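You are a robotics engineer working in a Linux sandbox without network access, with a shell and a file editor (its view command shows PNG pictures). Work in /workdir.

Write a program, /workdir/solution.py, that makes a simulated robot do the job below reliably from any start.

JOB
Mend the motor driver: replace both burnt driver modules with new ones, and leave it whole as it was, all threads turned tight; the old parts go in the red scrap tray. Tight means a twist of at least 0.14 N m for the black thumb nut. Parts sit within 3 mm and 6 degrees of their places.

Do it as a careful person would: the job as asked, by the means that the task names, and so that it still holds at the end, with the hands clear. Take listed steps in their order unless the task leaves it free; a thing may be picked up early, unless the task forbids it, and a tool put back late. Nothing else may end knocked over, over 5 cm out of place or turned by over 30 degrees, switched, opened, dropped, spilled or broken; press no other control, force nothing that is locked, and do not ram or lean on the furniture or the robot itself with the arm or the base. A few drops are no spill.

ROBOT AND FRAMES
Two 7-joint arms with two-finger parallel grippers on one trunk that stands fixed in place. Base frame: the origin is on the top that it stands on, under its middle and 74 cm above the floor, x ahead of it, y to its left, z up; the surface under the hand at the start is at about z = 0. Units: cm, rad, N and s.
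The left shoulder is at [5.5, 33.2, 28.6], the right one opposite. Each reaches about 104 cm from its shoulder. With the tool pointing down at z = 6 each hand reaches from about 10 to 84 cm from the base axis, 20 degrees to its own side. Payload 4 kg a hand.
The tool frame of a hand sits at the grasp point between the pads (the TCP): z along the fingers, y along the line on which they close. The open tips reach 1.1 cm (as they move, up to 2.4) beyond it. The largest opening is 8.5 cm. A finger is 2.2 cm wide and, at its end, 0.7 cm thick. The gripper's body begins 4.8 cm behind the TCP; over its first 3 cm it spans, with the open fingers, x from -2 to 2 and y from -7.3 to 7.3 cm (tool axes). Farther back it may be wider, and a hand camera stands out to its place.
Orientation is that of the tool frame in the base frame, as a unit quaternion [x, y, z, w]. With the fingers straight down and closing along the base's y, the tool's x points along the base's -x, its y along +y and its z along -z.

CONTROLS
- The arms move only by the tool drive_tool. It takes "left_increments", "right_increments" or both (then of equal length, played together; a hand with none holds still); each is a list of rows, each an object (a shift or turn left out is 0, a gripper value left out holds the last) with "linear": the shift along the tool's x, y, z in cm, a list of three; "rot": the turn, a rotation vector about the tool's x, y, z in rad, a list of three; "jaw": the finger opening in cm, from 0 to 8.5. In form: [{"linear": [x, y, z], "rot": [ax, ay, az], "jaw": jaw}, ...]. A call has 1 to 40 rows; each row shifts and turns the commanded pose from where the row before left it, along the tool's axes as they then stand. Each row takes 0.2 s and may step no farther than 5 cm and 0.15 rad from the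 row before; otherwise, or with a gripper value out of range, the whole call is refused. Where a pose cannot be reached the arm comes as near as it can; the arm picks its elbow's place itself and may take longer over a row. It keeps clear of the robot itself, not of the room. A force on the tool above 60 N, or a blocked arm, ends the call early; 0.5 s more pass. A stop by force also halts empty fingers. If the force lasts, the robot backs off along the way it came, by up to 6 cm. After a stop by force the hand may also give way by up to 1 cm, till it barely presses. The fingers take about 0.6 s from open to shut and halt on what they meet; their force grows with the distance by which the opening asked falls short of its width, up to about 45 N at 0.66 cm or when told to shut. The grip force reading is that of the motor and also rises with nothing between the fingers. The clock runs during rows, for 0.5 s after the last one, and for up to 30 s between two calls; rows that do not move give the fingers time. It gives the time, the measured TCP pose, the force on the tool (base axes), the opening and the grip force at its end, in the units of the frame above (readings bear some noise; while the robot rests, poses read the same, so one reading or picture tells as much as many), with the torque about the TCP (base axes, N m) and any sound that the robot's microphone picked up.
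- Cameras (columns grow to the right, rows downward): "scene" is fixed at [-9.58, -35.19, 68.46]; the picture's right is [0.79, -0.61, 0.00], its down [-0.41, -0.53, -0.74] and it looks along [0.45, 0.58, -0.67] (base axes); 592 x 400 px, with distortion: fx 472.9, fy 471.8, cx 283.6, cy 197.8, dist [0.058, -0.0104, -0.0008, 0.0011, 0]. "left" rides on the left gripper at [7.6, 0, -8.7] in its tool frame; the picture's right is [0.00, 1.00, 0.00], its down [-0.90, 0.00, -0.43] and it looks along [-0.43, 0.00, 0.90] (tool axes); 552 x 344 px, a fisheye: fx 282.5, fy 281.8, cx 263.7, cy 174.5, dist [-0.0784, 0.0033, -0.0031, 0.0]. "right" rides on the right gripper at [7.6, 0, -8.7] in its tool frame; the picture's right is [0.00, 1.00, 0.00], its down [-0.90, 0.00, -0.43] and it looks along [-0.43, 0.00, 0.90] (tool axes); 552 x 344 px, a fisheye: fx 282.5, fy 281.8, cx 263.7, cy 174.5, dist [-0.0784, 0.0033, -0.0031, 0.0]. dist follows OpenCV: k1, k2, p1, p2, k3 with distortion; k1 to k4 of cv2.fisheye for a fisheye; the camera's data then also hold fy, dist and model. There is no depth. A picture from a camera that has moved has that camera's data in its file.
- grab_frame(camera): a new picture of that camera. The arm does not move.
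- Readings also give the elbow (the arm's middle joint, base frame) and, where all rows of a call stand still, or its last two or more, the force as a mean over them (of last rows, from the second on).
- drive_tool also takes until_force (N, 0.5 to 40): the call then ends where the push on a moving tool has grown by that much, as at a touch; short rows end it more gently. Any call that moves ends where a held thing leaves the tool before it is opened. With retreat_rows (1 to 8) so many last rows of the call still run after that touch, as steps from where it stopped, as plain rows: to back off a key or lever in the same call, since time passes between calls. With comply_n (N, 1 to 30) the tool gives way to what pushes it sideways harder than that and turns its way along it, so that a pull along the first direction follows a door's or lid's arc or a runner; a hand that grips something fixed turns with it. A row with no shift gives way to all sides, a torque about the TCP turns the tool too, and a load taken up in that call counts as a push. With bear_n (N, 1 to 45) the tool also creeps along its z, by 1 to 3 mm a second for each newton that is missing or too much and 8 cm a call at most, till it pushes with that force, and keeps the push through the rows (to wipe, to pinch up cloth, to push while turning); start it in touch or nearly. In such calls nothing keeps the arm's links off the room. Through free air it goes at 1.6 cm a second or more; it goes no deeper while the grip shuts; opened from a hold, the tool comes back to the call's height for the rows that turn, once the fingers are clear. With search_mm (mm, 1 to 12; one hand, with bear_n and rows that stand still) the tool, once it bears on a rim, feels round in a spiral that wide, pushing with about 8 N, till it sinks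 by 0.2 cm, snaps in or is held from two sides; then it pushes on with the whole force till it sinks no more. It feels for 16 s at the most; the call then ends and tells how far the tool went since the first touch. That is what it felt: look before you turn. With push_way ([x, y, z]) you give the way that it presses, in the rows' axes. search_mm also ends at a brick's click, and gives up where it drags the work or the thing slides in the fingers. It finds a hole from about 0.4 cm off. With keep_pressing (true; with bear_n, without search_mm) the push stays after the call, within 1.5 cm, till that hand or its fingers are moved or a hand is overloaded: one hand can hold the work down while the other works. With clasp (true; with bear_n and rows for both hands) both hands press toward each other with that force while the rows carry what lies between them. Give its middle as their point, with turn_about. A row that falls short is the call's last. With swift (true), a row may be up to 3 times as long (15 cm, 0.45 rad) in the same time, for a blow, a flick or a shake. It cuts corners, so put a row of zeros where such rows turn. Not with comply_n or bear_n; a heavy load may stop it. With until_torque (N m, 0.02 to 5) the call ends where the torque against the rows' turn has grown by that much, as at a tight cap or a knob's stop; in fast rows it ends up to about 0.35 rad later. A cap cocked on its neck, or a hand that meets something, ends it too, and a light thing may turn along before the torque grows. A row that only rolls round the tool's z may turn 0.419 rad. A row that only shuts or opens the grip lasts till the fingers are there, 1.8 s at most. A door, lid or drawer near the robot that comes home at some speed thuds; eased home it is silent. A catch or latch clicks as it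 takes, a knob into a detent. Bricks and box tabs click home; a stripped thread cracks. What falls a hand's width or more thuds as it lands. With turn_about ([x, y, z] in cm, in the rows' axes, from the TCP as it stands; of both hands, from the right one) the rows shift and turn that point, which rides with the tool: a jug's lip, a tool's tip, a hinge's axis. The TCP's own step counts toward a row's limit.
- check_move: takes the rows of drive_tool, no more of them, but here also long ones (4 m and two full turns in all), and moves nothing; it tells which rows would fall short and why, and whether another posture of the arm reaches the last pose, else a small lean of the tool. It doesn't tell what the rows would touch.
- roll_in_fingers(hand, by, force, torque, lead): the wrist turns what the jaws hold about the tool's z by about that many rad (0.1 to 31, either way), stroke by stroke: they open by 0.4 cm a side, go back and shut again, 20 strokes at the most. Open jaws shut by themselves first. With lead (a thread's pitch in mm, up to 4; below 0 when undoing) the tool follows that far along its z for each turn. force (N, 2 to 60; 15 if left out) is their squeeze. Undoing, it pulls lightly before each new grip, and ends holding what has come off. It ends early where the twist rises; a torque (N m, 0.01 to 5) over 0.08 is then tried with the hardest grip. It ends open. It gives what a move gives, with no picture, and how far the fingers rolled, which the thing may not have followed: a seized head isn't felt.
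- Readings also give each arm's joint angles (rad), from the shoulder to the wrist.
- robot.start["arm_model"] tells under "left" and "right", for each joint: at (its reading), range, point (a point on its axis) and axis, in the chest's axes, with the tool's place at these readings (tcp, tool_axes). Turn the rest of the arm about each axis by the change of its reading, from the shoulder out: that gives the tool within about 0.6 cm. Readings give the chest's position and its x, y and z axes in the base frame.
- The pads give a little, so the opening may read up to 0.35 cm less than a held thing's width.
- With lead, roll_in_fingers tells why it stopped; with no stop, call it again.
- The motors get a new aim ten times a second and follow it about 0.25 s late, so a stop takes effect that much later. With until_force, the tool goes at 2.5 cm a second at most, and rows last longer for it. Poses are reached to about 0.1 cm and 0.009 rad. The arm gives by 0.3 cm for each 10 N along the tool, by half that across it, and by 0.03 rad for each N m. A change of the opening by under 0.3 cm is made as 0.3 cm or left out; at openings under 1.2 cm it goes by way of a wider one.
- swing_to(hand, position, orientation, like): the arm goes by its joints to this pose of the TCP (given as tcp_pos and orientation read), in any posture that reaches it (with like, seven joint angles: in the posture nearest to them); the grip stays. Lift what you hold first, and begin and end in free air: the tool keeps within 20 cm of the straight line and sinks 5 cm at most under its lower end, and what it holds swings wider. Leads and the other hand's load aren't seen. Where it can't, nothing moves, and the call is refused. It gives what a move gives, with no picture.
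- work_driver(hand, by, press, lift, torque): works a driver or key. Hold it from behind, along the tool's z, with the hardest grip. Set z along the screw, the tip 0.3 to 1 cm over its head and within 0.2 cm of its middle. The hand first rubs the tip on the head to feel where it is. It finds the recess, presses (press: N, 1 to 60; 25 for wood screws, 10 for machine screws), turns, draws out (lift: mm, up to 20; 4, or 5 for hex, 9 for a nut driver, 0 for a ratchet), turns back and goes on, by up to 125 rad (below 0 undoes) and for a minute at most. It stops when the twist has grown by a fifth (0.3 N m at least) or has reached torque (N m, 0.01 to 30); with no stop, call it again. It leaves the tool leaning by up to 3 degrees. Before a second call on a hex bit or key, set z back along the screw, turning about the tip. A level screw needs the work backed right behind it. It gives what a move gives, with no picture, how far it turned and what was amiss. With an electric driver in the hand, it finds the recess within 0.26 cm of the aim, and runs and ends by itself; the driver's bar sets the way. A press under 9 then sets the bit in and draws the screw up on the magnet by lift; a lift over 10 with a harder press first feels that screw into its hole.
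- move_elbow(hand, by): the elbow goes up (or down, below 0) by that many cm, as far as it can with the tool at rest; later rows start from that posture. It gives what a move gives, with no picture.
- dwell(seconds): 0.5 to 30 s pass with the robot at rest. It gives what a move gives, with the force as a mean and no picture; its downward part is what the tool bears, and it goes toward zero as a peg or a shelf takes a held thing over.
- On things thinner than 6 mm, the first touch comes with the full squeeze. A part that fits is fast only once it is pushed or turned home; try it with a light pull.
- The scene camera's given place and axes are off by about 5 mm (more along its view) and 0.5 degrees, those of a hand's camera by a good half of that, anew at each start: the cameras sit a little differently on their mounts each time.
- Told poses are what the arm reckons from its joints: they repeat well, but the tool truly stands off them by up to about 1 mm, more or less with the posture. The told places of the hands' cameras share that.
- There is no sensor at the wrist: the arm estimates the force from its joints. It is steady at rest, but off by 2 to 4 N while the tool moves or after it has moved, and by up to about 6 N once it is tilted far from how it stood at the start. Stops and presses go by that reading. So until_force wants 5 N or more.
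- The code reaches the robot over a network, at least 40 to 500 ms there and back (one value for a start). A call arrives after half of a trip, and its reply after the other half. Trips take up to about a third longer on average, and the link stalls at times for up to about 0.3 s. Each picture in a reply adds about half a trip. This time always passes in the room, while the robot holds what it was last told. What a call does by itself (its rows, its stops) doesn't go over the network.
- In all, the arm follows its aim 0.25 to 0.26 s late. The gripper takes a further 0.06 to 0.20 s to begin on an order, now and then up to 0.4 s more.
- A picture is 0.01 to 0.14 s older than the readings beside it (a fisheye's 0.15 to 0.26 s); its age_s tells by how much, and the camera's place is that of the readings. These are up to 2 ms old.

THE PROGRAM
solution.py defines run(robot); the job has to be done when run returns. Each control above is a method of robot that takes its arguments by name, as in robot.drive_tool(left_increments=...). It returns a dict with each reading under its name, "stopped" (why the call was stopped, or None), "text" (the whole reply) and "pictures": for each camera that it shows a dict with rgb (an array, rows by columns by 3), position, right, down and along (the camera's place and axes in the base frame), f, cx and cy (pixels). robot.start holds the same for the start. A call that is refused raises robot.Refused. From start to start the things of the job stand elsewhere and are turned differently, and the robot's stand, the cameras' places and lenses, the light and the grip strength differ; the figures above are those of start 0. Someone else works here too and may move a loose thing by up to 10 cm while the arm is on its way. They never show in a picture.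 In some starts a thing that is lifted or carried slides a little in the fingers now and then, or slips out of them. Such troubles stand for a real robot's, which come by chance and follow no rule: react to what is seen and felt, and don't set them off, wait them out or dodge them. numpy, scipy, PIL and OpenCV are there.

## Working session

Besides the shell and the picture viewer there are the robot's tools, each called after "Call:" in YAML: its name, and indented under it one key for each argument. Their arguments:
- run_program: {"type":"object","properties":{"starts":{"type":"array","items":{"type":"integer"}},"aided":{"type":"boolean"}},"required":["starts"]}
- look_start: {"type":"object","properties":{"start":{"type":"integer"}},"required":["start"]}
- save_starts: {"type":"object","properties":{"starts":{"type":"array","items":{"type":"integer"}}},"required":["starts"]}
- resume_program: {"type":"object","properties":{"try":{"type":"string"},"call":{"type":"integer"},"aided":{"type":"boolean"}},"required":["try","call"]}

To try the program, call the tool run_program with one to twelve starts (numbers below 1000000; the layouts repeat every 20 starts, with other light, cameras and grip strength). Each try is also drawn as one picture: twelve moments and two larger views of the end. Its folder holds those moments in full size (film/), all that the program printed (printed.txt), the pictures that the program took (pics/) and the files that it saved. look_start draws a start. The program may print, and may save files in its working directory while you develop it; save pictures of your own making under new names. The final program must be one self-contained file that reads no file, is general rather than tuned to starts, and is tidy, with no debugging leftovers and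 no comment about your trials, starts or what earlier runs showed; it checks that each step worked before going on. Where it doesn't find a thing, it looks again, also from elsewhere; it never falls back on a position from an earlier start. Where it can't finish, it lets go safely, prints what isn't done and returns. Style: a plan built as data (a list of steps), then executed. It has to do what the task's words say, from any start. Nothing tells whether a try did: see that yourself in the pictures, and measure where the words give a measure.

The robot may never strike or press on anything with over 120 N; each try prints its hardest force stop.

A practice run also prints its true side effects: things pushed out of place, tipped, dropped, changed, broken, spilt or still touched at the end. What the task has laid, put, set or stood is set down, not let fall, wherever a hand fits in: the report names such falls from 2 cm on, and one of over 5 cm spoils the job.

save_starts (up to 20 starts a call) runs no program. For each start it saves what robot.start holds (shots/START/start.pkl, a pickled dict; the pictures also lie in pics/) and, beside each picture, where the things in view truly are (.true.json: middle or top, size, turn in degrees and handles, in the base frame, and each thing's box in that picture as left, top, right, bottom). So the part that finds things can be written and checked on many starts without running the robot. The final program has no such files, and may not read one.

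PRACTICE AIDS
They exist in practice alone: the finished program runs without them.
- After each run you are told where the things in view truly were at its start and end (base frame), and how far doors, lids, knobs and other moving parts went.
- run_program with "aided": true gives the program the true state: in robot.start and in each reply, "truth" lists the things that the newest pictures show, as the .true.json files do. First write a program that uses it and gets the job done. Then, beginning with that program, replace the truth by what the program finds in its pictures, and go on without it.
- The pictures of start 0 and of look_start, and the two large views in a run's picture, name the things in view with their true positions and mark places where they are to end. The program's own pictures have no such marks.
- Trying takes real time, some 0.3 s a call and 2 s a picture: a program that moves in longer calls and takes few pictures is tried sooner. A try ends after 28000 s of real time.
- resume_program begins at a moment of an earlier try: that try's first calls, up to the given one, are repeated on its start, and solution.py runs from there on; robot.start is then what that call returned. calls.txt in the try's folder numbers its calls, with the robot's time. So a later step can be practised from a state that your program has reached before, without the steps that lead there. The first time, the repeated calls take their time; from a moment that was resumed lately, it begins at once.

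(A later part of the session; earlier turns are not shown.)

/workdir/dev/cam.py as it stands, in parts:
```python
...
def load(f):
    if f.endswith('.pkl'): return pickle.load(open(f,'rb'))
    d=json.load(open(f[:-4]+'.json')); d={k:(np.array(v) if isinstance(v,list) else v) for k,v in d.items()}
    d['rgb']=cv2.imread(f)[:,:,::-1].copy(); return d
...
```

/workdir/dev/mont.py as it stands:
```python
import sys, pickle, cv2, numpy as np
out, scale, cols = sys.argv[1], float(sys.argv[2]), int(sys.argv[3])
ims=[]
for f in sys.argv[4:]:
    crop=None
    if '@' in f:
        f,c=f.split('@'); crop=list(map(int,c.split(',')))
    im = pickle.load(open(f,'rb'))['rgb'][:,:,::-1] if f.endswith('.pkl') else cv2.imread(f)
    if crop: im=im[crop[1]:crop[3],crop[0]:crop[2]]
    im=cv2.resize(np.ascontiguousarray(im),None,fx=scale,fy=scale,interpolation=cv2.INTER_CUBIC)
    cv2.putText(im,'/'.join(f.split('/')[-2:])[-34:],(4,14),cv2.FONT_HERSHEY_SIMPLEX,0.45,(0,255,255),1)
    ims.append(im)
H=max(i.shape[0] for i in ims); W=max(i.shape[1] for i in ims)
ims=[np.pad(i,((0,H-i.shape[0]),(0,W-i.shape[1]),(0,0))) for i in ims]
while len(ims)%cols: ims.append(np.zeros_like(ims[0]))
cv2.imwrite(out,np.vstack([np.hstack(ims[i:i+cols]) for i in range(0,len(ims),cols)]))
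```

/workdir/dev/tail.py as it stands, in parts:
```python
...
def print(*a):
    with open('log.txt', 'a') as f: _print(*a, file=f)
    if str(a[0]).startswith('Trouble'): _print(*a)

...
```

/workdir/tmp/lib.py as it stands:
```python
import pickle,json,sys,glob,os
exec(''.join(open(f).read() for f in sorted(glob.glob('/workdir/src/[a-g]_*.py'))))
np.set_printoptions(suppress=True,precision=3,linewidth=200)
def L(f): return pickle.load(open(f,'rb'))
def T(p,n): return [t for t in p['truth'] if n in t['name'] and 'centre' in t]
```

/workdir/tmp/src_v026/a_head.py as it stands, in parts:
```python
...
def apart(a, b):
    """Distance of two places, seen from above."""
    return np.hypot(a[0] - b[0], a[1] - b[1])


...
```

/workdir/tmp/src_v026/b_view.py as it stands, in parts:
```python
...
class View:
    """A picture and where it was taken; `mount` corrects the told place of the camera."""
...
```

View /workdir/tmp/m.png

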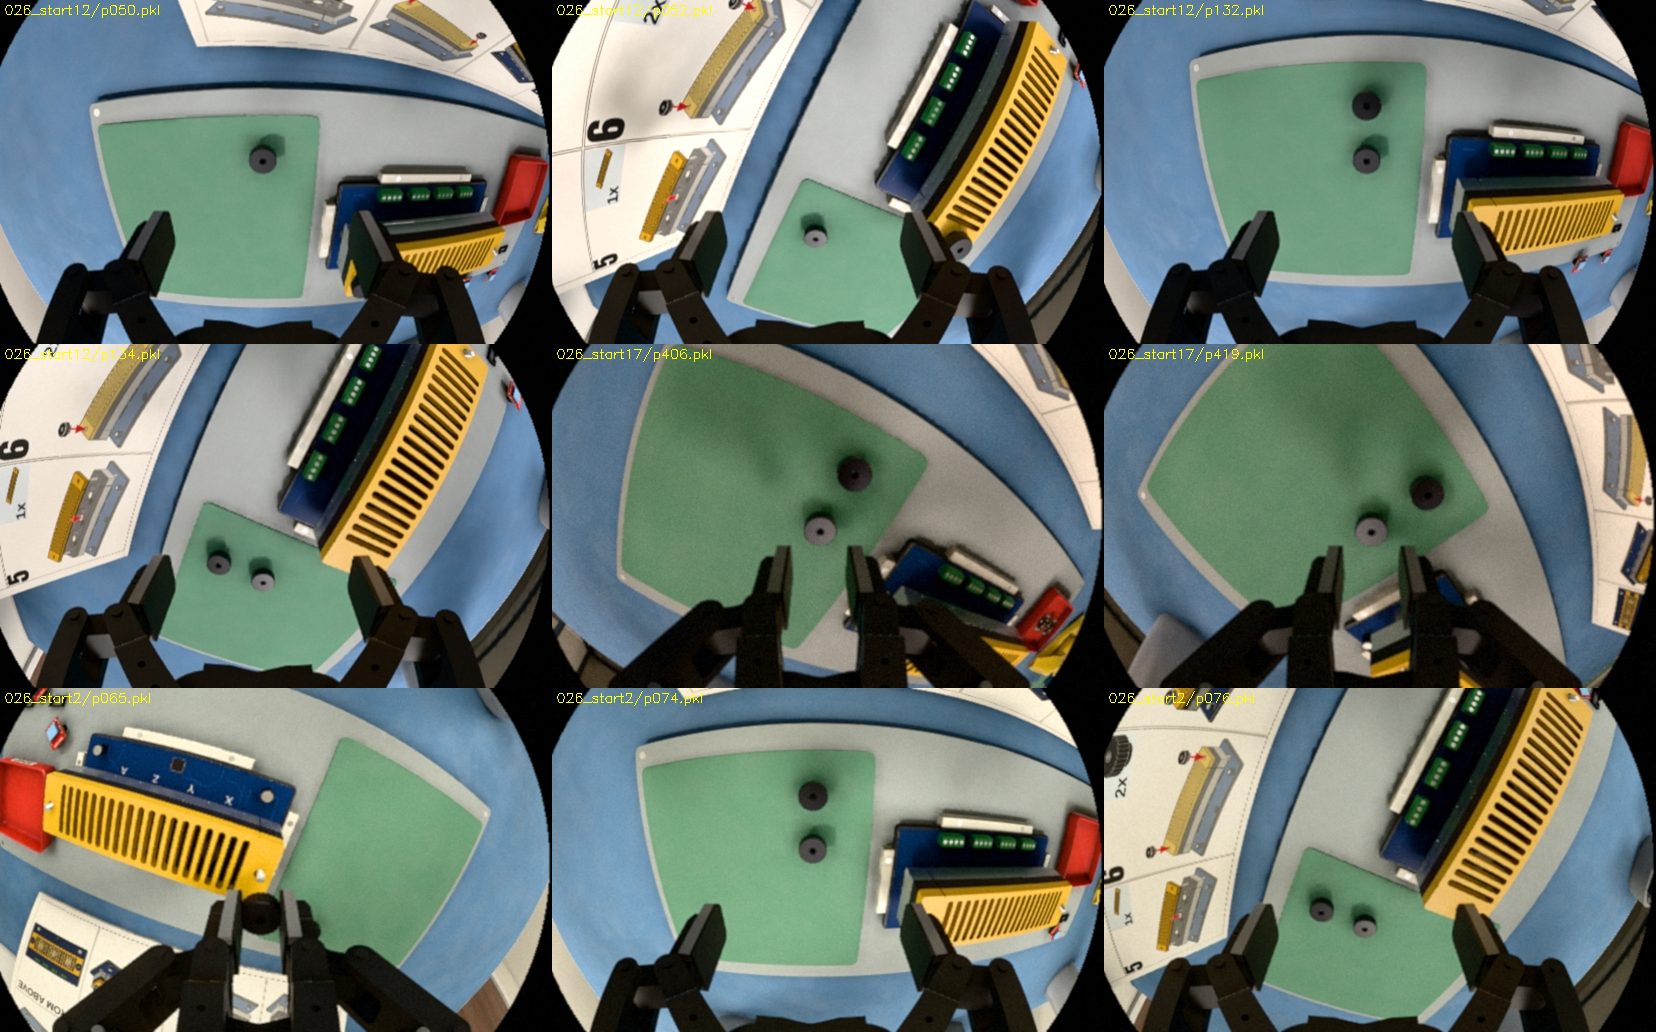

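```bash
cd /workdir && sed -n '/== 16/,$p' runs/026_start11/log.txt | grep -v 'drive 2 rows   ->\|drive 28 rows\|drive 26 rows' | cut -c1-330 | sed -n '/nut down/,$p' | grep -v 'swing\|picture' | head -90; grep -i -m3 'refus' runs/026_start9/calls.txt | cut -c1-600; grep -A2 'swing refused' runs/026_start9/log.txt | head -4 | cut -c1-400
```

```text
nut down [0. 0. 0.] 8.700000000000001
   457 l drive 1 rows {'jaw': 2.7}  -> [33.58, 19.58, 10.41] F [0.7, -0.2, -1.8] w 2.76 q7 0.56 el [13.  7. 61.] t 1003.2   
   458 l drive 1 rows   -> [33.52, 19.48, 10.42] F [1.0, -0.6, -2.5] w 2.76 q7 0.56 el [12.  7. 61.] t 1004.1   
   459 l roll_  {'by': 5, 'force': 30, 'lead': 0.8, 'torque': 0.2} -> [33.52, 19.76, 10.39] F [-1.3, -2.4, -0.5] w 2.88 q7 1.00 el [22. 33. 67.] t 1026.4  4.992 
   472 l drive 1 rows {'jaw': 1.0}  -> [33.49, 19.76, 10.11] F [-1.1, -1.7, -0.7] w 1.88 q7 -1.13 el [15. 15. 66.] t 1100.2   
twists [-0.03  0.02  0.15  0.12  0.16  0.05  0.15  0.14  0.08  0.11] 0.095 1.88
   483 l roll_  {'by': 12, 'force': 30, 'lead': 0.8, 'torque': 0.22} -> [33.53, 19.91, 10.03] F [-2.2, 1.0, -1.4] w 2.88 q7 2.44 el [25. 37. 66.] t 1131.9  4.992 the twist at the wrist rose to the torque asked for
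   489 l drive 1 rows {'jaw': 0.0}  -> [33.47, 19.69, 10.13] F [-2.3, 1.6, -0.9] w 2.04 q7 -0.53 el [14. 13. 65.] t 1146.3   
twists [0.3  0.27 0.31 0.3  0.4  0.27 0.41 0.35 0.28 0.42] 0.33100000000000007 2.04
   500 l drive 1 rows {'jaw': 3.0}  -> [33.44, 19.74, 10.08] F [-1.2, 0.1, -0.3] w 3.0 q7 -0.28 el [15. 15. 66.] t 1159.2   
   501 l drive 1 rows   -> [33.56, 19.62, 12.95] F [0.6, -0.6, -1.5] w 3.0 q7 -0.37 el [12. 17. 67.] t 1160.9   
== 17 screw on the right nut (after call 503)
   504 l drive 1 rows {'jaw': 8.5}  -> [40.55, 19.61, 13.03] F [-0.6, -1.1, -1.4] w 8.52 q7 0.12 el [18. 18. 66.] t 1166.2   
nut [40.425 27.019  2.176] [40.495 27.01   1.846] 1.8497860616694894 0.0 1.1461748295897398 0.027084351329531183
  grip [0.   0.   1.75] 0.8324586140023025
   510 l drive 1 rows {'jaw': 2.7}  -> [40.45, 26.98, 11.59] F [-1.9, -0.5, 1.0] w 2.68 q7 -0.48 el [21. 21. 66.] t 1181.8   
again [40.642 27.108  1.9  ] 20.83020430071955 1.6234852117348126
Trouble with "screw on the right nut": the nut is no longer where it was
   513 l drive 1 rows   -> [40.47, 26.99, 8.15] F [-0.8, -1.6, -1.8] w 2.68 q7 -0.40 el [24. 20. 65.] t 1184.6   
   515 r drive 1 rows   -> [30.03, -50.0, 18.95] F [-0.3, 1.5, 0.3] w 3.64 q7 0.02 el [  9. -39.  70.] t 1186.7   
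   517 l drive 1 rows {'jaw': 8.5}  -> [40.43, 27.04, 12.98] F [0.5, -0.4, 0.0] w 8.52 q7 -0.52 el [20. 21. 67.] t 1189.0   
nut [40.383 26.966  2.23 ] [40.49  26.993  1.87 ] -1.70425443601539 0.0 1.1697341705709459 0.023012129538365518
  grip [0.   0.   1.75] 0.8333100583064857
   523 l drive 1 rows {'jaw': 2.7}  -> [40.47, 26.97, 11.6] F [-1.0, -1.3, 0.2] w 2.68 q7 -0.39 el [21. 20. 66.] t 1206.1   
again [40.645 27.117  1.9  ] 32.27422642605755 1.6285418197715553
Trouble with "screw on the right nut": the nut is no longer where it was
   526 l drive 1 rows   -> [40.43, 26.97, 8.2] F [-0.8, -0.2, -0.3] w 2.68 q7 -0.31 el [23. 19. 64.] t 1208.8   
   528 r drive 1 rows   -> [30.03, -50.0, 18.95] F [-0.2, 1.5, 0.2] w 3.64 q7 0.02 el [  9. -39.  70.] t 1210.9   
   530 l drive 1 rows {'jaw': 8.5}  -> [40.47, 27.04, 12.93] F [0.7, -1.3, -1.6] w 8.52 q7 -0.43 el [19. 20. 66.] t 1213.4   
nut [40.407 26.988  2.218] [40.496 26.989  1.869] 5.924852693624142 0.0 1.169287958398695 0.022664799883228684
  grip [0.   0.   1.75] 0.8330217411336845
   536 l drive 1 rows {'jaw': 2.7}  -> [40.43, 26.96, 11.61] F [-2.4, -1.3, -0.7] w 2.76 q7 0.28 el [21. 20. 66.] t 1228.4   
again [40.498 27.008  1.9  ] 37.06136096177365 0.11504722634385052
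   539 l drive 1 rows {'jaw': 2.7}  -> [40.47, 27.0, 8.16] F [-0.1, -1.4, -0.8] w 2.76 q7 0.36 el [23. 19. 64.] t 1231.1   
   540 l drive 4 rows   -> [40.54, 26.96, 5.83] F [-0.5, -1.2, 0.9] w 2.76 q7 -0.02 el [25. 17. 62.] t 1232.7   
   541 l drive 5 rows  {'until_force': 12} -> [40.49, 27.01, 3.6] F [-1.7, 0.2, -1.1] w 2.76 q7 0.05 el [27. 16. 61.] t 1234.4   
   542 l drive 1 rows {'jaw': 0.8999999999999999}  -> [40.5, 26.99, 3.63] F [-1.5, 0.2, -1.0] w 1.88 q7 0.05 el [27. 16. 61.] t 1235.7   
   543 l drive 4 rows   -> [40.48, 27.04, 13.05] F [0.8, -0.9, -2.0] w 1.88 q7 -0.20 el [20. 17. 65.] t 1237.4   
guard [33.52  12.078  7.5  ] -0.14933199509966041 0.9022222222222223
   548 l drive 11 rows  {'until_force': 6} -> [33.45, 4.24, 10.41] F [-0.4, -2.8, 0.6] w 1.88 q7 0.04 el [ 7.  4. 59.] t 1246.3   stopped in row 11 (left hand): the force on the tool changed by as much as was asked; the commanded pose now lies on the row's line, as far along as the tool got
nut down [0. 0. 0.] 8.66
   549 l drive 1 rows {'jaw': 2.7}  -> [33.45, 4.24, 10.4] F [-0.5, -2.4, 0.3] w 2.76 q7 0.04 el [ 7.  4. 59.] t 1247.4   
   550 l drive 1 rows   -> [33.53, 4.32, 10.41] F [0.0, -0.9, -0.6] w 2.76 q7 0.04 el [ 7.  4. 59.] t 1248.3   
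   551 l roll_  {'by': 5, 'force': 30, 'lead': 0.8, 'torque': 0.2} -> [33.52, 4.27, 10.37] F [-0.7, -2.1, -0.2] w 2.88 q7 0.89 el [23. 21. 65.] t 1269.8  4.992 
   563 l drive 1 rows {'jaw': 1.0}  -> [33.5, 4.25, 10.13] F [-0.9, -2.4, -0.9] w 2.04 q7 -1.14 el [12. 10. 63.] t 1341.6   
twists [-0.03 -0.06  0.07  0.12  0.04  0.06  0.15  0.12  0.1   0.1 ] 0.06699999999999999 2.04
   574 l roll_  {'by': 12, 'force': 30, 'lead': 0.8, 'torque': 0.22} -> [33.55, 4.21, 10.04] F [-0.3, -1.5, 1.3] w 3.08 q7 0.47 el [23. 21. 65.] t 1383.5  6.144 the twist at the wrist rose to the torque asked for
   578 l drive 1 rows {'jaw': 0.0}  -> [33.51, 4.22, 10.08] F [-1.0, -0.8, 0.6] w 2.04 q7 -0.52 el [10.  8. 62.] t 1390.4   
twists [ 0.31  0.3   0.17 -0.05 -0.12  0.04 -0.08  0.06  0.37  0.31] 0.131 1.92
   589 l roll_  {'by': 12, 'force': 30, 'lead': 0.8, 'torque': 0.22} -> [33.44, 4.25, 9.93] F [-0.2, -1.1, -1.2] w 2.88 q7 -0.24 el [12. 10. 63.] t 1414.6  0.017 the twist at the wrist rose to the torque asked for
   591 l drive 1 rows {'jaw': 0.0}  -> [33.49, 4.25, 10.12] F [0.1, -1.0, -1.1] w 2.04 q7 -0.52 el [10.  8. 62.] t 1417.7   
twists [ 0.32  0.2   0.11  0.13 -0.05 -0.06 -0.01  0.   -0.03  0.05] 0.066 1.92
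   602 l roll_  {'by': 12, 'force': 30, 'lead': 0.8, 'torque': 0.22} -> [33.45, 4.24, 9.94] F [-0.5, -1.6, -1.5] w 2.88 q7 -0.24 el [12. 10. 63.] t 1441.9  0.035 the twist at the wrist rose to the torque asked for
   604 l drive 1 rows {'jaw': 0.0}  -> [33.54, 4.25, 10.1] F [-0.3, -3.9, -0.9] w 2.04 q7 -0.53 el [11.  8. 62.] t 1445.0   
twists [ 0.18  0.17  0.08  0.    0.   -0.11 -0.04 -0.17 -0.24 -0.24] -0.037 1.92
   615 l roll_  {'by': 12, 'force': 30, 'lead': 0.8, 'torque': 0.22} -> [33.41, 4.25, 9.94] F [0.1, -1.8, -0.9] w 2.88 q7 -0.18 el [12. 10. 63.] t 1469.2  0.035 the twist at the wrist rose to the torque asked for
   617 l drive 1 rows {'jaw': 0.0}  -> [33.48, 4.25, 10.12] F [0.1, -0.5, -2.2] w 2.04 q7 -0.53 el [11.  8. 62.] t 1472.4   
twists [ 0.26  0.36  0.27  0.15  0.1   0.12  0.12 -0.03  0.02  0.1 ] 0.14700000000000002 1.96
   628 l roll_  {'by': 12, 'force': 30, 'lead': 0.8, 'torque': 0.22} -> [33.44, 4.22, 9.93] F [-1.0, -1.4, 0.1] w 2.88 q7 -0.21 el [12. 10. 63.] t 1496.7  0.035 the twist at the wrist rose to the torque asked for
   630 l drive 1 rows {'jaw': 0.0}  -> [33.51, 4.17, 10.11] F [0.6, -2.8, -0.4] w 2.04 q7 -0.53 el [11.  8. 62.] t 1499.9   
twists [ 0.34  0.32  0.39  0.39  0.29  0.22  0.07 -0.07 -0.07 -0.2 ] 0.16799999999999998 1.92
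Trouble with "screw on the right nut": the nut did not get tight
   641 l drive 1 rows   -> [33.53, 4.26, 10.04] F [-0.8, -1.5, 0.3] w 1.92 q7 -0.24 el [12. 10. 63.] t 1513.0   
   642 l drive 1 rows {'jaw': 2.92}  -> [33.47, 4.31, 10.08] F [-1.0, -0.7, -1.2] w 2.88 q7 -0.24 el [12. 10. 63.] t 1514.8   
   643 l drive 1 rows   -> [33.49, 4.36, 13.09] F [0.4, -1.0, -1.6] w 2.88 q7 -0.30 el [10. 11. 64.] t 1515.8   
   644 r drive 1 rows   -> [30.03, -50.0, 18.95] F [0.0, 1.3, 0.9] w 3.64 q7 0.02 el [  9. -38.  70.] t 1516.7   
   648 l drive 1 rows {'jaw': 3.0}  -> [33.47, 4.37, 12.98] F [0.9, -1.0, -1.5] w 2.88 q7 -0.83 el [ 6.  5. 60.] t 1522.0   
   649 l drive 1 rows   -> [33.46, 4.34, 12.37] F [0.5, -1.0, -0.7] w 2.88 q7 -0.82 el [ 6.  4. 59.] t 1523.0   
   650 l drive 5 rows  {'until_force': 12} -> [33.5, 4.29, 10.11] F [0.3, -1.2, 1.3] w 2.88 q7 -0.78 el [ 7.  3. 58.] t 1524.8   
   651 l drive 1 rows {'jaw': 0.95}  -> [33.52, 4.21, 10.14] F [0.0, -2.8, 1.4] w 1.96 q7 -0.78 el [ 7.  3. 58.] t 1526.2   
   652 l drive 1 rows {'jaw': 2.7}  -> [33.46, 4.28, 10.14] F [-0.3, -2.0, 1.0] w 2.72 q7 -0.79 el [ 7.  3. 58.] t 1527.4   
   653 l roll_  {'by': 12, 'force': 30, 'lead': 0.8, 'torque': 0.22} -> [33.47, 4.21, 10.07] F [0.3, -2.1, -0.2] w 2.88 q7 -0.70 el [ 8.  4. 59.] t 1539.1  0.035 the twist at the wrist rose to the torque asked for
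   655 l drive 1 rows {'jaw': 0.0}  -> [33.47, 4.23, 10.05] F [0.2, -1.4, -1.1] w 2.04 q7 -0.52 el [11.  8. 62.] t 1542.0   
twists [0.58 0.42 0.33 0.35 0.19 0.23 0.1  0.11 0.09 0.  ] 0.24 1.96
   666 l drive 1 rows {'jaw': 3.0}  -> [33.46, 4.26, 10.01] F [1.4, -1.6, -1.3] w 3.0 q7 -0.25 el [12. 10. 63.] t 1554.7   
   667 l drive 1 rows   -> [33.55, 4.31, 13.06] F [-0.5, -2.1, -1.4] w 3.0 q7 -0.30 el [11. 11. 64.] t 1555.7   
== 18 withdraw (after call 669)
ALL DONE
swing refused [ 17.833 -28.403  11.6  ] [ 1.571  0.937  0.449  1.05  -0.381  1.23  -0.025]
   278 l drive 9 rows   -> [16.37, -25.24, 11.54] F [-1.4, 2.1, 1.6] w 8.48 q7 -0.63 el [ 7.  1. 56.] t 643.4   
Trouble with "fit the second new module": the left hand was stopped on its way to [ 18. -28.  12.]
--
```

```bash
cd /workdir && cat > tmp/t20.py <<'E'
exec(open('tmp/lib.py').read())
for s in range(20):
    ts=[t for f in glob.glob(f'shots/{s}/pics/*.true.json') for t in (lambda j: j if isinstance(j,list) else j.get('things',j))(json.load(open(f)))]
    key='centre' if any('centre' in t for t in ts) else 'middle'
    C=[t for t in ts if 'chassis' in t['name'] and key in t][0][key]
    ms={tuple(t[key]) for t in ts if 'red driver' in t['name'] and key in t}
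    tr={tuple(t[key]) for t in ts if 'tray' in t['name'] and key in t}
    print(s,C[:2],[(m, round(apart(m,(6.5,-35)),1), round(apart(m,(0,0)),1)) for m in ms], np.array(list(tr))[:1,:2]-C[:2])
E
python3 tmp/t20.py; ls runs/026_start9; sed -n '274,282p' runs/026_start9/calls.txt | cut -c1-400; cat runs/026_start9/printed.txt | head
```

```text
0 [33.5, 17.0] [((28.7, -0.7, 1.8), np.float64(40.9), np.float64(28.7)), ((25.3, -12.8, 0.8), np.float64(29.1), np.float64(28.4))] [[  3.5 -18.5]]
1 [28.5, 7.0] [((14.4, -5.5, 0.8), np.float64(30.5), np.float64(15.4)), ((13.4, -12.8, 0.8), np.float64(23.2), np.float64(18.5))] [[  2.3 -19.6]]
2 [33.5, 7.0] [((29.2, -6.6, 1.8), np.float64(36.4), np.float64(29.9)), ((24.4, -12.1, 1.8), np.float64(29.1), np.float64(27.2))] [[  3.5 -18.5]]
3 [28.5, 17.0] [((19.0, -12.3, 0.8), np.float64(25.9), np.float64(22.6)), ((19.2, 3.2, 1.8), np.float64(40.3), np.float64(19.5))] [[  2.1 -15.2]]
4 [33.5, 12.0] [((16.9, -10.6, 0.8), np.float64(26.5), np.float64(19.9)), ((20.0, -2.7, 0.8), np.float64(35.0), np.float64(20.2))] [[  3.5 -18.5]]
5 [28.5, 17.0] [((19.8, -11.1, 0.8), np.float64(27.4), np.float64(22.7)), ((14.5, 4.1, 0.8), np.float64(39.9), np.float64(15.1))] [[  1.9 -18.2]]
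6 [33.5, 12.0] [((29.9, -16.9, 0.8), np.float64(29.6), np.float64(34.3)), ((24.3, -0.9, 1.8), np.float64(38.5), np.float64(24.3))] [[  3.5 -18.5]]
7 [33.5, 12.0] [((22.2, -17.5, 0.8), np.float64(23.5), np.float64(28.3)), ((22.7, -4.9, 1.8), np.float64(34.2), np.float64(23.2))] [[  2.1 -18.8]]
8 [33.5, 12.0] [((19.2, -15.2, 0.8), np.float64(23.5), np.float64(24.5)), ((22.7, -1.5, 1.8), np.float64(37.2), np.float64(22.7))] [[  1.3 -19.1]]
9 [28.5, 2.0] [((14.6, -22.2, 0.8), np.float64(15.1), np.float64(26.6)), ((13.3, -15.0, 0.8), np.float64(21.1), np.float64(20.0))] [[  3.5 -18.5]]
10 [33.5, 12.0] [((17.2, 2.3, 0.8), np.float64(38.8), np.float64(17.4)), ((22.0, -16.4, 0.8), np.float64(24.2), np.float64(27.4))] [[  1.2 -17.9]]
11 [33.5, 12.0] [((21.9, -11.4, 1.8), np.float64(28.2), np.float64(24.7)), ((20.3, -1.9, 0.8), np.float64(35.9), np.float64(20.4))] [[  3.5 -18.5]]
12 [33.5, 12.0] [((21.7, -1.6, 1.8), np.float64(36.7), np.float64(21.8)), ((20.2, -10.8, 0.8), np.float64(27.8), np.float64(22.9))] [[  3.5 -18.5]]
13 [33.5, 12.0] [((25.6, -15.2, 0.8), np.float64(27.5), np.float64(29.8)), ((29.5, -4.0, 1.8), np.float64(38.6), np.float64(29.8))] [[  3.5 -18.5]]
14 [28.5, 17.0] [((14.8, 8.8, 0.8), np.float64(44.6), np.float64(17.2)), ((13.8, -6.9, 0.8), np.float64(29.0), np.float64(15.4))] [[  3.5 -18.5]]
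15 [28.5, 12.0] [((11.8, -10.4, 0.8), np.float64(25.2), np.float64(15.7)), ((18.3, 0.1, 1.8), np.float64(37.0), np.float64(18.3))] [[  3.5 -18.5]]
16 [33.5, 12.0] [((21.6, -5.3, 1.8), np.float64(33.3), np.float64(22.2)), ((21.7, -17.4, 0.8), np.float64(23.3), np.float64(27.8))] [[  3.5 -18.5]]
17 [33.5, 17.0] [((20.2, 7.5, 0.8), np.float64(44.7), np.float64(21.5)), ((20.4, -2.9, 0.8), np.float64(35.0), np.float64(20.6))] [[  3.5 -18.5]]
18 [33.5, 12.0] [((21.9, -6.0, 1.8), np.float64(32.8), np.float64(22.7)), ((20.0, -16.7, 0.8), np.float64(22.7), np.float64(26.1))] [[  5.6 -14.8]]
19 [33.5, 12.0] [((26.7, -11.4, 1.8), np.float64(31.1), np.float64(29.0)), ((25.2, -0.9, 1.8), np.float64(38.9), np.float64(25.2))] [[  2.1 -20.9]]
calls.txt
film
film.png
log.txt
p021.pkl
p023.pkl
p025.pkl
p028.pkl
p030.pkl
p047.pkl
p056.pkl
p058.pkl
p060.pkl
p077.pkl
p086.pkl
p088.pkl
p091.pkl
p098.pkl
p105.pkl
p108.pkl
p115.pkl
p122.pkl
p125.pkl
p132.pkl
p139.pkl
p142.pkl
p144.pkl
p162.pkl
p173.pkl
p180.pkl
p183.pkl
p187.pkl
p191.pkl
p193.pkl
p196.pkl
p198.pkl
p202.pkl
p211.pkl
p217.pkl
p225.pkl
p227.pkl
p245.pkl
p254.pkl
p267.pkl
p270.pkl
p274.pkl
p276.pkl
p286.pkl
p290.pkl
p292.pkl
p302.pkl
p306.pkl
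p308.pkl
p318.pkl
p322.pkl
p324.pkl
pics
printed.txt
solution.py
state1.pkl
state10.pkl
state11.pkl
state12.pkl
state2.pkl
state3.pkl
state4.pkl
state5.pkl
state6.pkl
state7.pkl
state8.pkl
state9.pkl
274 639.8 s grab_frame
275 641.2 s swing_to
276 641.6 s grab_frame
277 643.4 s drive_tool
278 644.1 s drive_tool
279 644.9 s drive_tool
280 645.7 s drive_tool
281 646.5 s swing_to
282 648.1 s swing_to
Trouble with "fit the second new module": the left hand was stopped on its way to [ 18. -28.  12.]
Trouble with "fit the second new module": the left hand was stopped on its way to [ 18. -28.  12.]
Trouble with "fit the second new module": the left hand was stopped on its way to [ 18. -28.  12.]
Trouble with "fit the second new module": the left hand was stopped on its way to [ 18. -28.  12.]
FAILED 12 fit the second new module
```

```bash
cd /workdir && cat > tmp/pk.py <<'E'
import sys,re
# print picture files preceding log lines that begin with a word
run,word=sys.argv[1:3]
last=None
for l in open(f'runs/{run}/log.txt'):
    m=re.match(r'   (\d+) picture',l)
    if m: last=int(m[1])
    if l.startswith(word): print(f'runs/{run}/p{last:03d}.pkl', l.strip()[:120] if len(sys.argv)>3 else '')
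E
python3 tmp/pk.py 026_start11 again v;  python3 tmp/pk.py 026_start0 again v; python3 tmp/pk.py 026_start17 again v;python3 tmp/pk.py 026_start0 'new mod' v | head -5
python3 dev/mont.py tmp/m.png 3 4 $(for f in $(python3 tmp/pk.py 026_start11 again | sed -n '1p;3p;5p') $(python3 tmp/pk.py 026_start0 again | sed -n '2p;3p') $(python3 tmp/pk.py 026_start17 again | sed -n '1p;3p') $(python3 tmp/pk.py 026_start16 again | sed -n '3p'); do echo $f@200,120,330,240; done)
```

```text
runs/026_start11/p200.pkl again [20.225 -1.898  1.08 ] -46.06721626106641 0.1365462589685661
runs/026_start11/p220.pkl again [24.021  4.982  2.08 ] -90.459785200546 0.0737783207945508
runs/026_start11/p300.pkl again [ 21.847 -11.37    2.08 ] -42.97719533611612 0.4999839461580934
runs/026_start11/p318.pkl again [ 21.836 -11.348   2.08 ] -42.55720154161974 0.4686338671146045
runs/026_start11/p336.pkl again [ 21.854 -11.371   2.08 ] -42.739082470083375 0.2562441000589222
runs/026_start11/p420.pkl again [36.525 27.056  1.9  ] 36.130826699746635 1.8045316302300793
runs/026_start11/p433.pkl again [36.557 27.076  1.9  ] 14.77759515419937 1.7808024943735796
runs/026_start11/p446.pkl again [36.382 26.988  1.9  ] -4.646557590783681 0.117021318553131
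runs/026_start11/p512.pkl again [40.642 27.108  1.9  ] 20.83020430071955 1.6234852117348126
runs/026_start11/p525.pkl again [40.645 27.117  1.9  ] 32.27422642605755 1.6285418197715553
runs/026_start11/p538.pkl again [40.498 27.008  1.9  ] 37.06136096177365 0.11504722634385052
runs/026_start0/p198.pkl again [28.644 -0.718  2.08 ] 178.47170218278276 0.06970261228321506
runs/026_start0/p279.pkl again [ 25.316 -12.849   0.55 ] 86.44520164789655 0.10088152504989004
runs/026_start0/p349.pkl again [24.105 10.135  1.55 ] 0.0523655528224781 0.23447866692248848
runs/026_start0/p371.pkl again [24.067 10.477  1.55 ] 0.13631225777091485 0.19720874864212182
runs/026_start0/p393.pkl again [24.07  10.674  1.55 ] 179.7272118229314 0.19470811156450332
runs/026_start17/p199.pkl again [20.015  7.501  1.003] 89.45314954037545 0.18287175547291376
runs/026_start17/p222.pkl again [24.332 10.073  2.08 ] -0.6513399247721691 0.08738978754802657
runs/026_start17/p301.pkl again [20.188 -2.917  1.003] -101.56510895972276 0.3585243567532732
runs/026_start17/p323.pkl again [24.321 10.041  2.08 ] 179.5792761112221 0.09355181983434932
runs/026_start17/p406.pkl again [36.714 32.191  1.9  ] 10.207252016799018 2.23798426325407
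runs/026_start17/p419.pkl again [36.779 32.17   1.9  ] 31.805459852905116 1.5916064111363186
runs/026_start17/p432.pkl again [36.742 32.187  1.9  ] 2.380178077708649 1.9618486146047418
runs/026_start0/p194.pkl new module [28.72  -0.677  2.153] [28.708 -0.701  2.126] 178.10257244111293 0.0 1.0459855080891354 0.07575172212217213
runs/026_start0/p275.pkl new module [ 25.302 -12.852   0.579] [ 25.31  -12.859   0.542] 87.03145472540312 179.99999999981998 -0.00776937550998513
runs/026_start0/p296.pkl new module [24.126  9.11   1.503] [24.105  9.817  1.461] -0.1729985083596087 0.0 0.3805168083622763 0.4309602200014356
runs/026_start0/p311.pkl new module [34.957 18.345  6.121] [34.928 18.402  5.926] -87.5011715772549 0.0 4.845519254613065 0.9477367669770479
runs/026_start0/p311.pkl new module [34.975 15.885  6.08 ] [34.956 15.928  5.952] -86.5805110323351 0.0 4.871801590077707 0.9342161519656782
```

View /workdir/tmp/m.png

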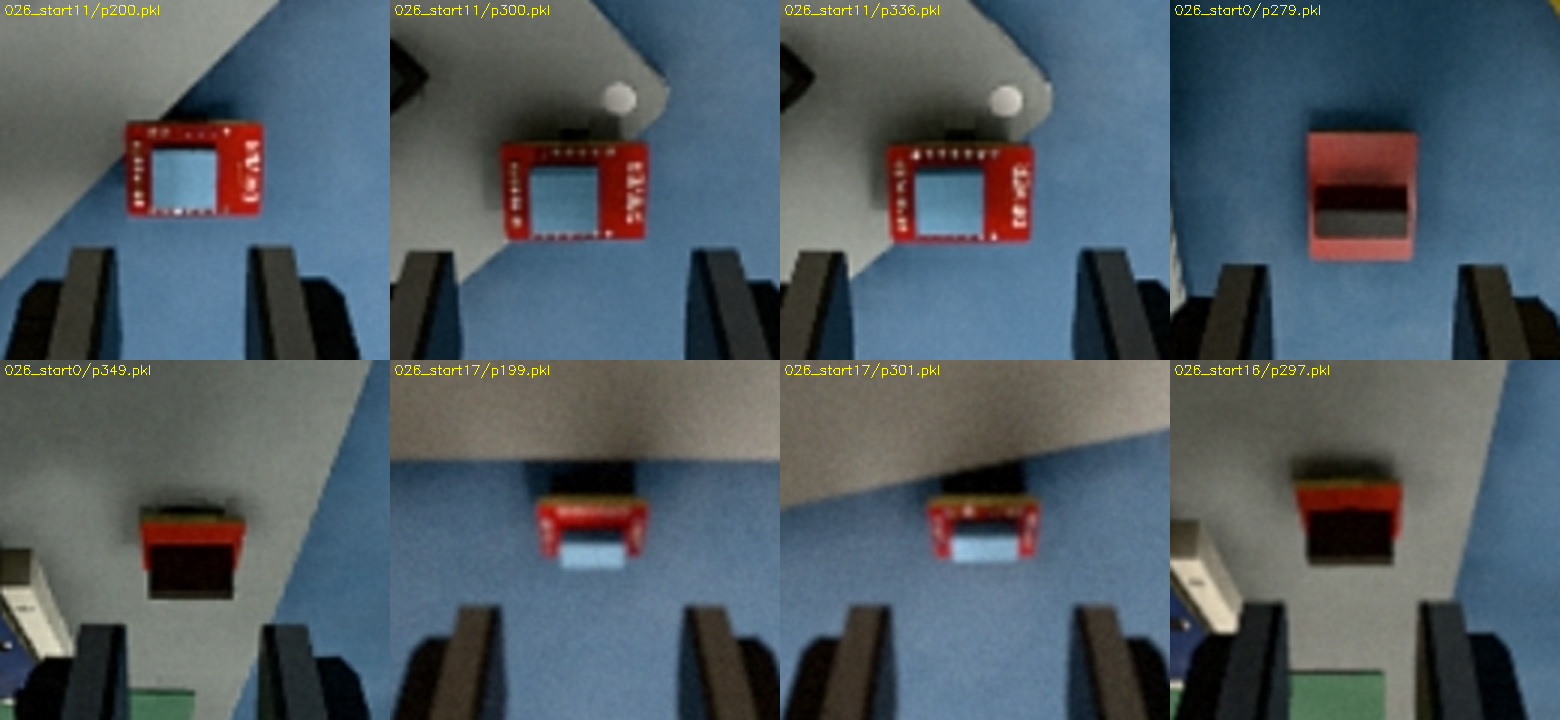

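```bash
cd /workdir && cat > tmp/t21.py <<'E'
exec(open('tmp/lib.py').read())
for f in ['026_start11/p300','026_start11/p336','026_start11/p200','026_start0/p279','026_start0/p294','026_start0/p296','026_start0/p349','026_start16/p297','026_start17/p199','026_start17/p301']:
    p=L(f'runs/{f}.pkl'); v=View(p,p['mount'])
    for t in T(p,'red driver'):
        if apart(t['centre'],p['tcp'])<8:
            print(f,{k:t[k] for k in t if k not in('name','box')})
    print('  px',p['rgb'][186,258],p['rgb'][186,276],p['rgb'][186,310])
for f,xy in [('026_start17/p406',[(268,183),(302,128),(230,150),(330,190)]),('026_start12/p052',[(263,235),(240,260),(300,200)]),('026_start11/p420',[(264,183),(230,183)])]:
    p=L(f'runs/{f}.pkl'); print(f,[p['rgb'][y-5:y-2,x+4:x+8].mean(axis=(0,1)).round() for x,y in xy])
E
python3 tmp/t21.py
```

```text
026_start11/p300 {'centre': [21.9, -11.4, 1.8], 'size': [2.1, 2.8, 1.7], 'yaw': -43.0, 'tilt': 0, 'foot_top_z': [1.0, 2.7]}
  px [ 62 101 120] [114  12   1] [ 78 109 135]
026_start11/p336 {'centre': [21.9, -11.4, 1.8], 'size': [2.1, 2.8, 1.7], 'yaw': -43.0, 'tilt': 0, 'foot_top_z': [1.0, 2.7]}
  px [ 81 122 148] [130  18   3] [ 87 122 151]
026_start11/p200 {'centre': [20.3, -1.9, 0.8], 'size': [2.1, 2.8, 1.7], 'yaw': -46.0, 'tilt': 0, 'foot_top_z': [0.0, 1.7]}
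  px [100 142 169] [164  23   6] [ 93 129 157]
026_start0/p279 {'centre': [25.3, -12.8, 0.8], 'size': [2.1, 2.8, 1.7], 'yaw': 86.0, 'tilt': 180, 'foot_top_z': [0.0, 1.7]}
  px [18  1  3] [17  1  2] [ 73 107 131]
026_start0/p294 {'centre': [24.1, 10.0, 1.8], 'size': [2.1, 2.8, 1.7], 'yaw': 0.0, 'tilt': 180, 'foot_top_z': [1.0, 2.7]}
  px [132 137 130] [134 139 131] [140 146 138]
026_start0/p296 {'centre': [24.1, 10.0, 1.8], 'size': [2.1, 2.8, 1.7], 'yaw': 0.0, 'tilt': 180, 'foot_top_z': [1.0, 2.7]}
  px [127 132 125] [139 148 139] [145 152 144]
026_start0/p349 {'centre': [24.1, 10.0, 1.8], 'size': [2.1, 2.8, 1.7], 'yaw': 0.0, 'tilt': 180, 'foot_top_z': [1.0, 2.7]}
  px [13  3  2] [21  0  0] [ 60  93 116]
026_start16/p297 {'centre': [24.3, 5.0, 1.8], 'size': [2.1, 2.8, 1.7], 'yaw': -180.0, 'tilt': 180, 'foot_top_z': [1.0, 2.7]}
  px [39 33 22] [140 138 131] [ 67  99 123]
026_start17/p199 {'centre': [20.2, 7.5, 0.8], 'size': [2.1, 2.8, 1.7], 'yaw': 90.0, 'tilt': 42, 'foot_top_z': [-0.8, 2.3]}
  px [139 175 198] [135 169 193] [ 89 115 139]
026_start17/p301 {'centre': [20.4, -2.9, 0.8], 'size': [2.1, 2.8, 1.7], 'yaw': -101.0, 'tilt': 42, 'foot_top_z': [-0.8, 2.3]}
  px [143 166 192] [123 152 175] [ 91 118 140]
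026_start17/p406 [array([103.,  95.,  93.]), array([27., 20., 18.]), array([ 93., 128.,  94.]), array([104., 106.,  88.])]
026_start12/p052 [array([73., 75., 74.]), array([119., 168., 137.]), array([173., 174., 169.])]
026_start11/p420 [array([97., 98., 97.]), array([ 68., 105.,  81.])]
```

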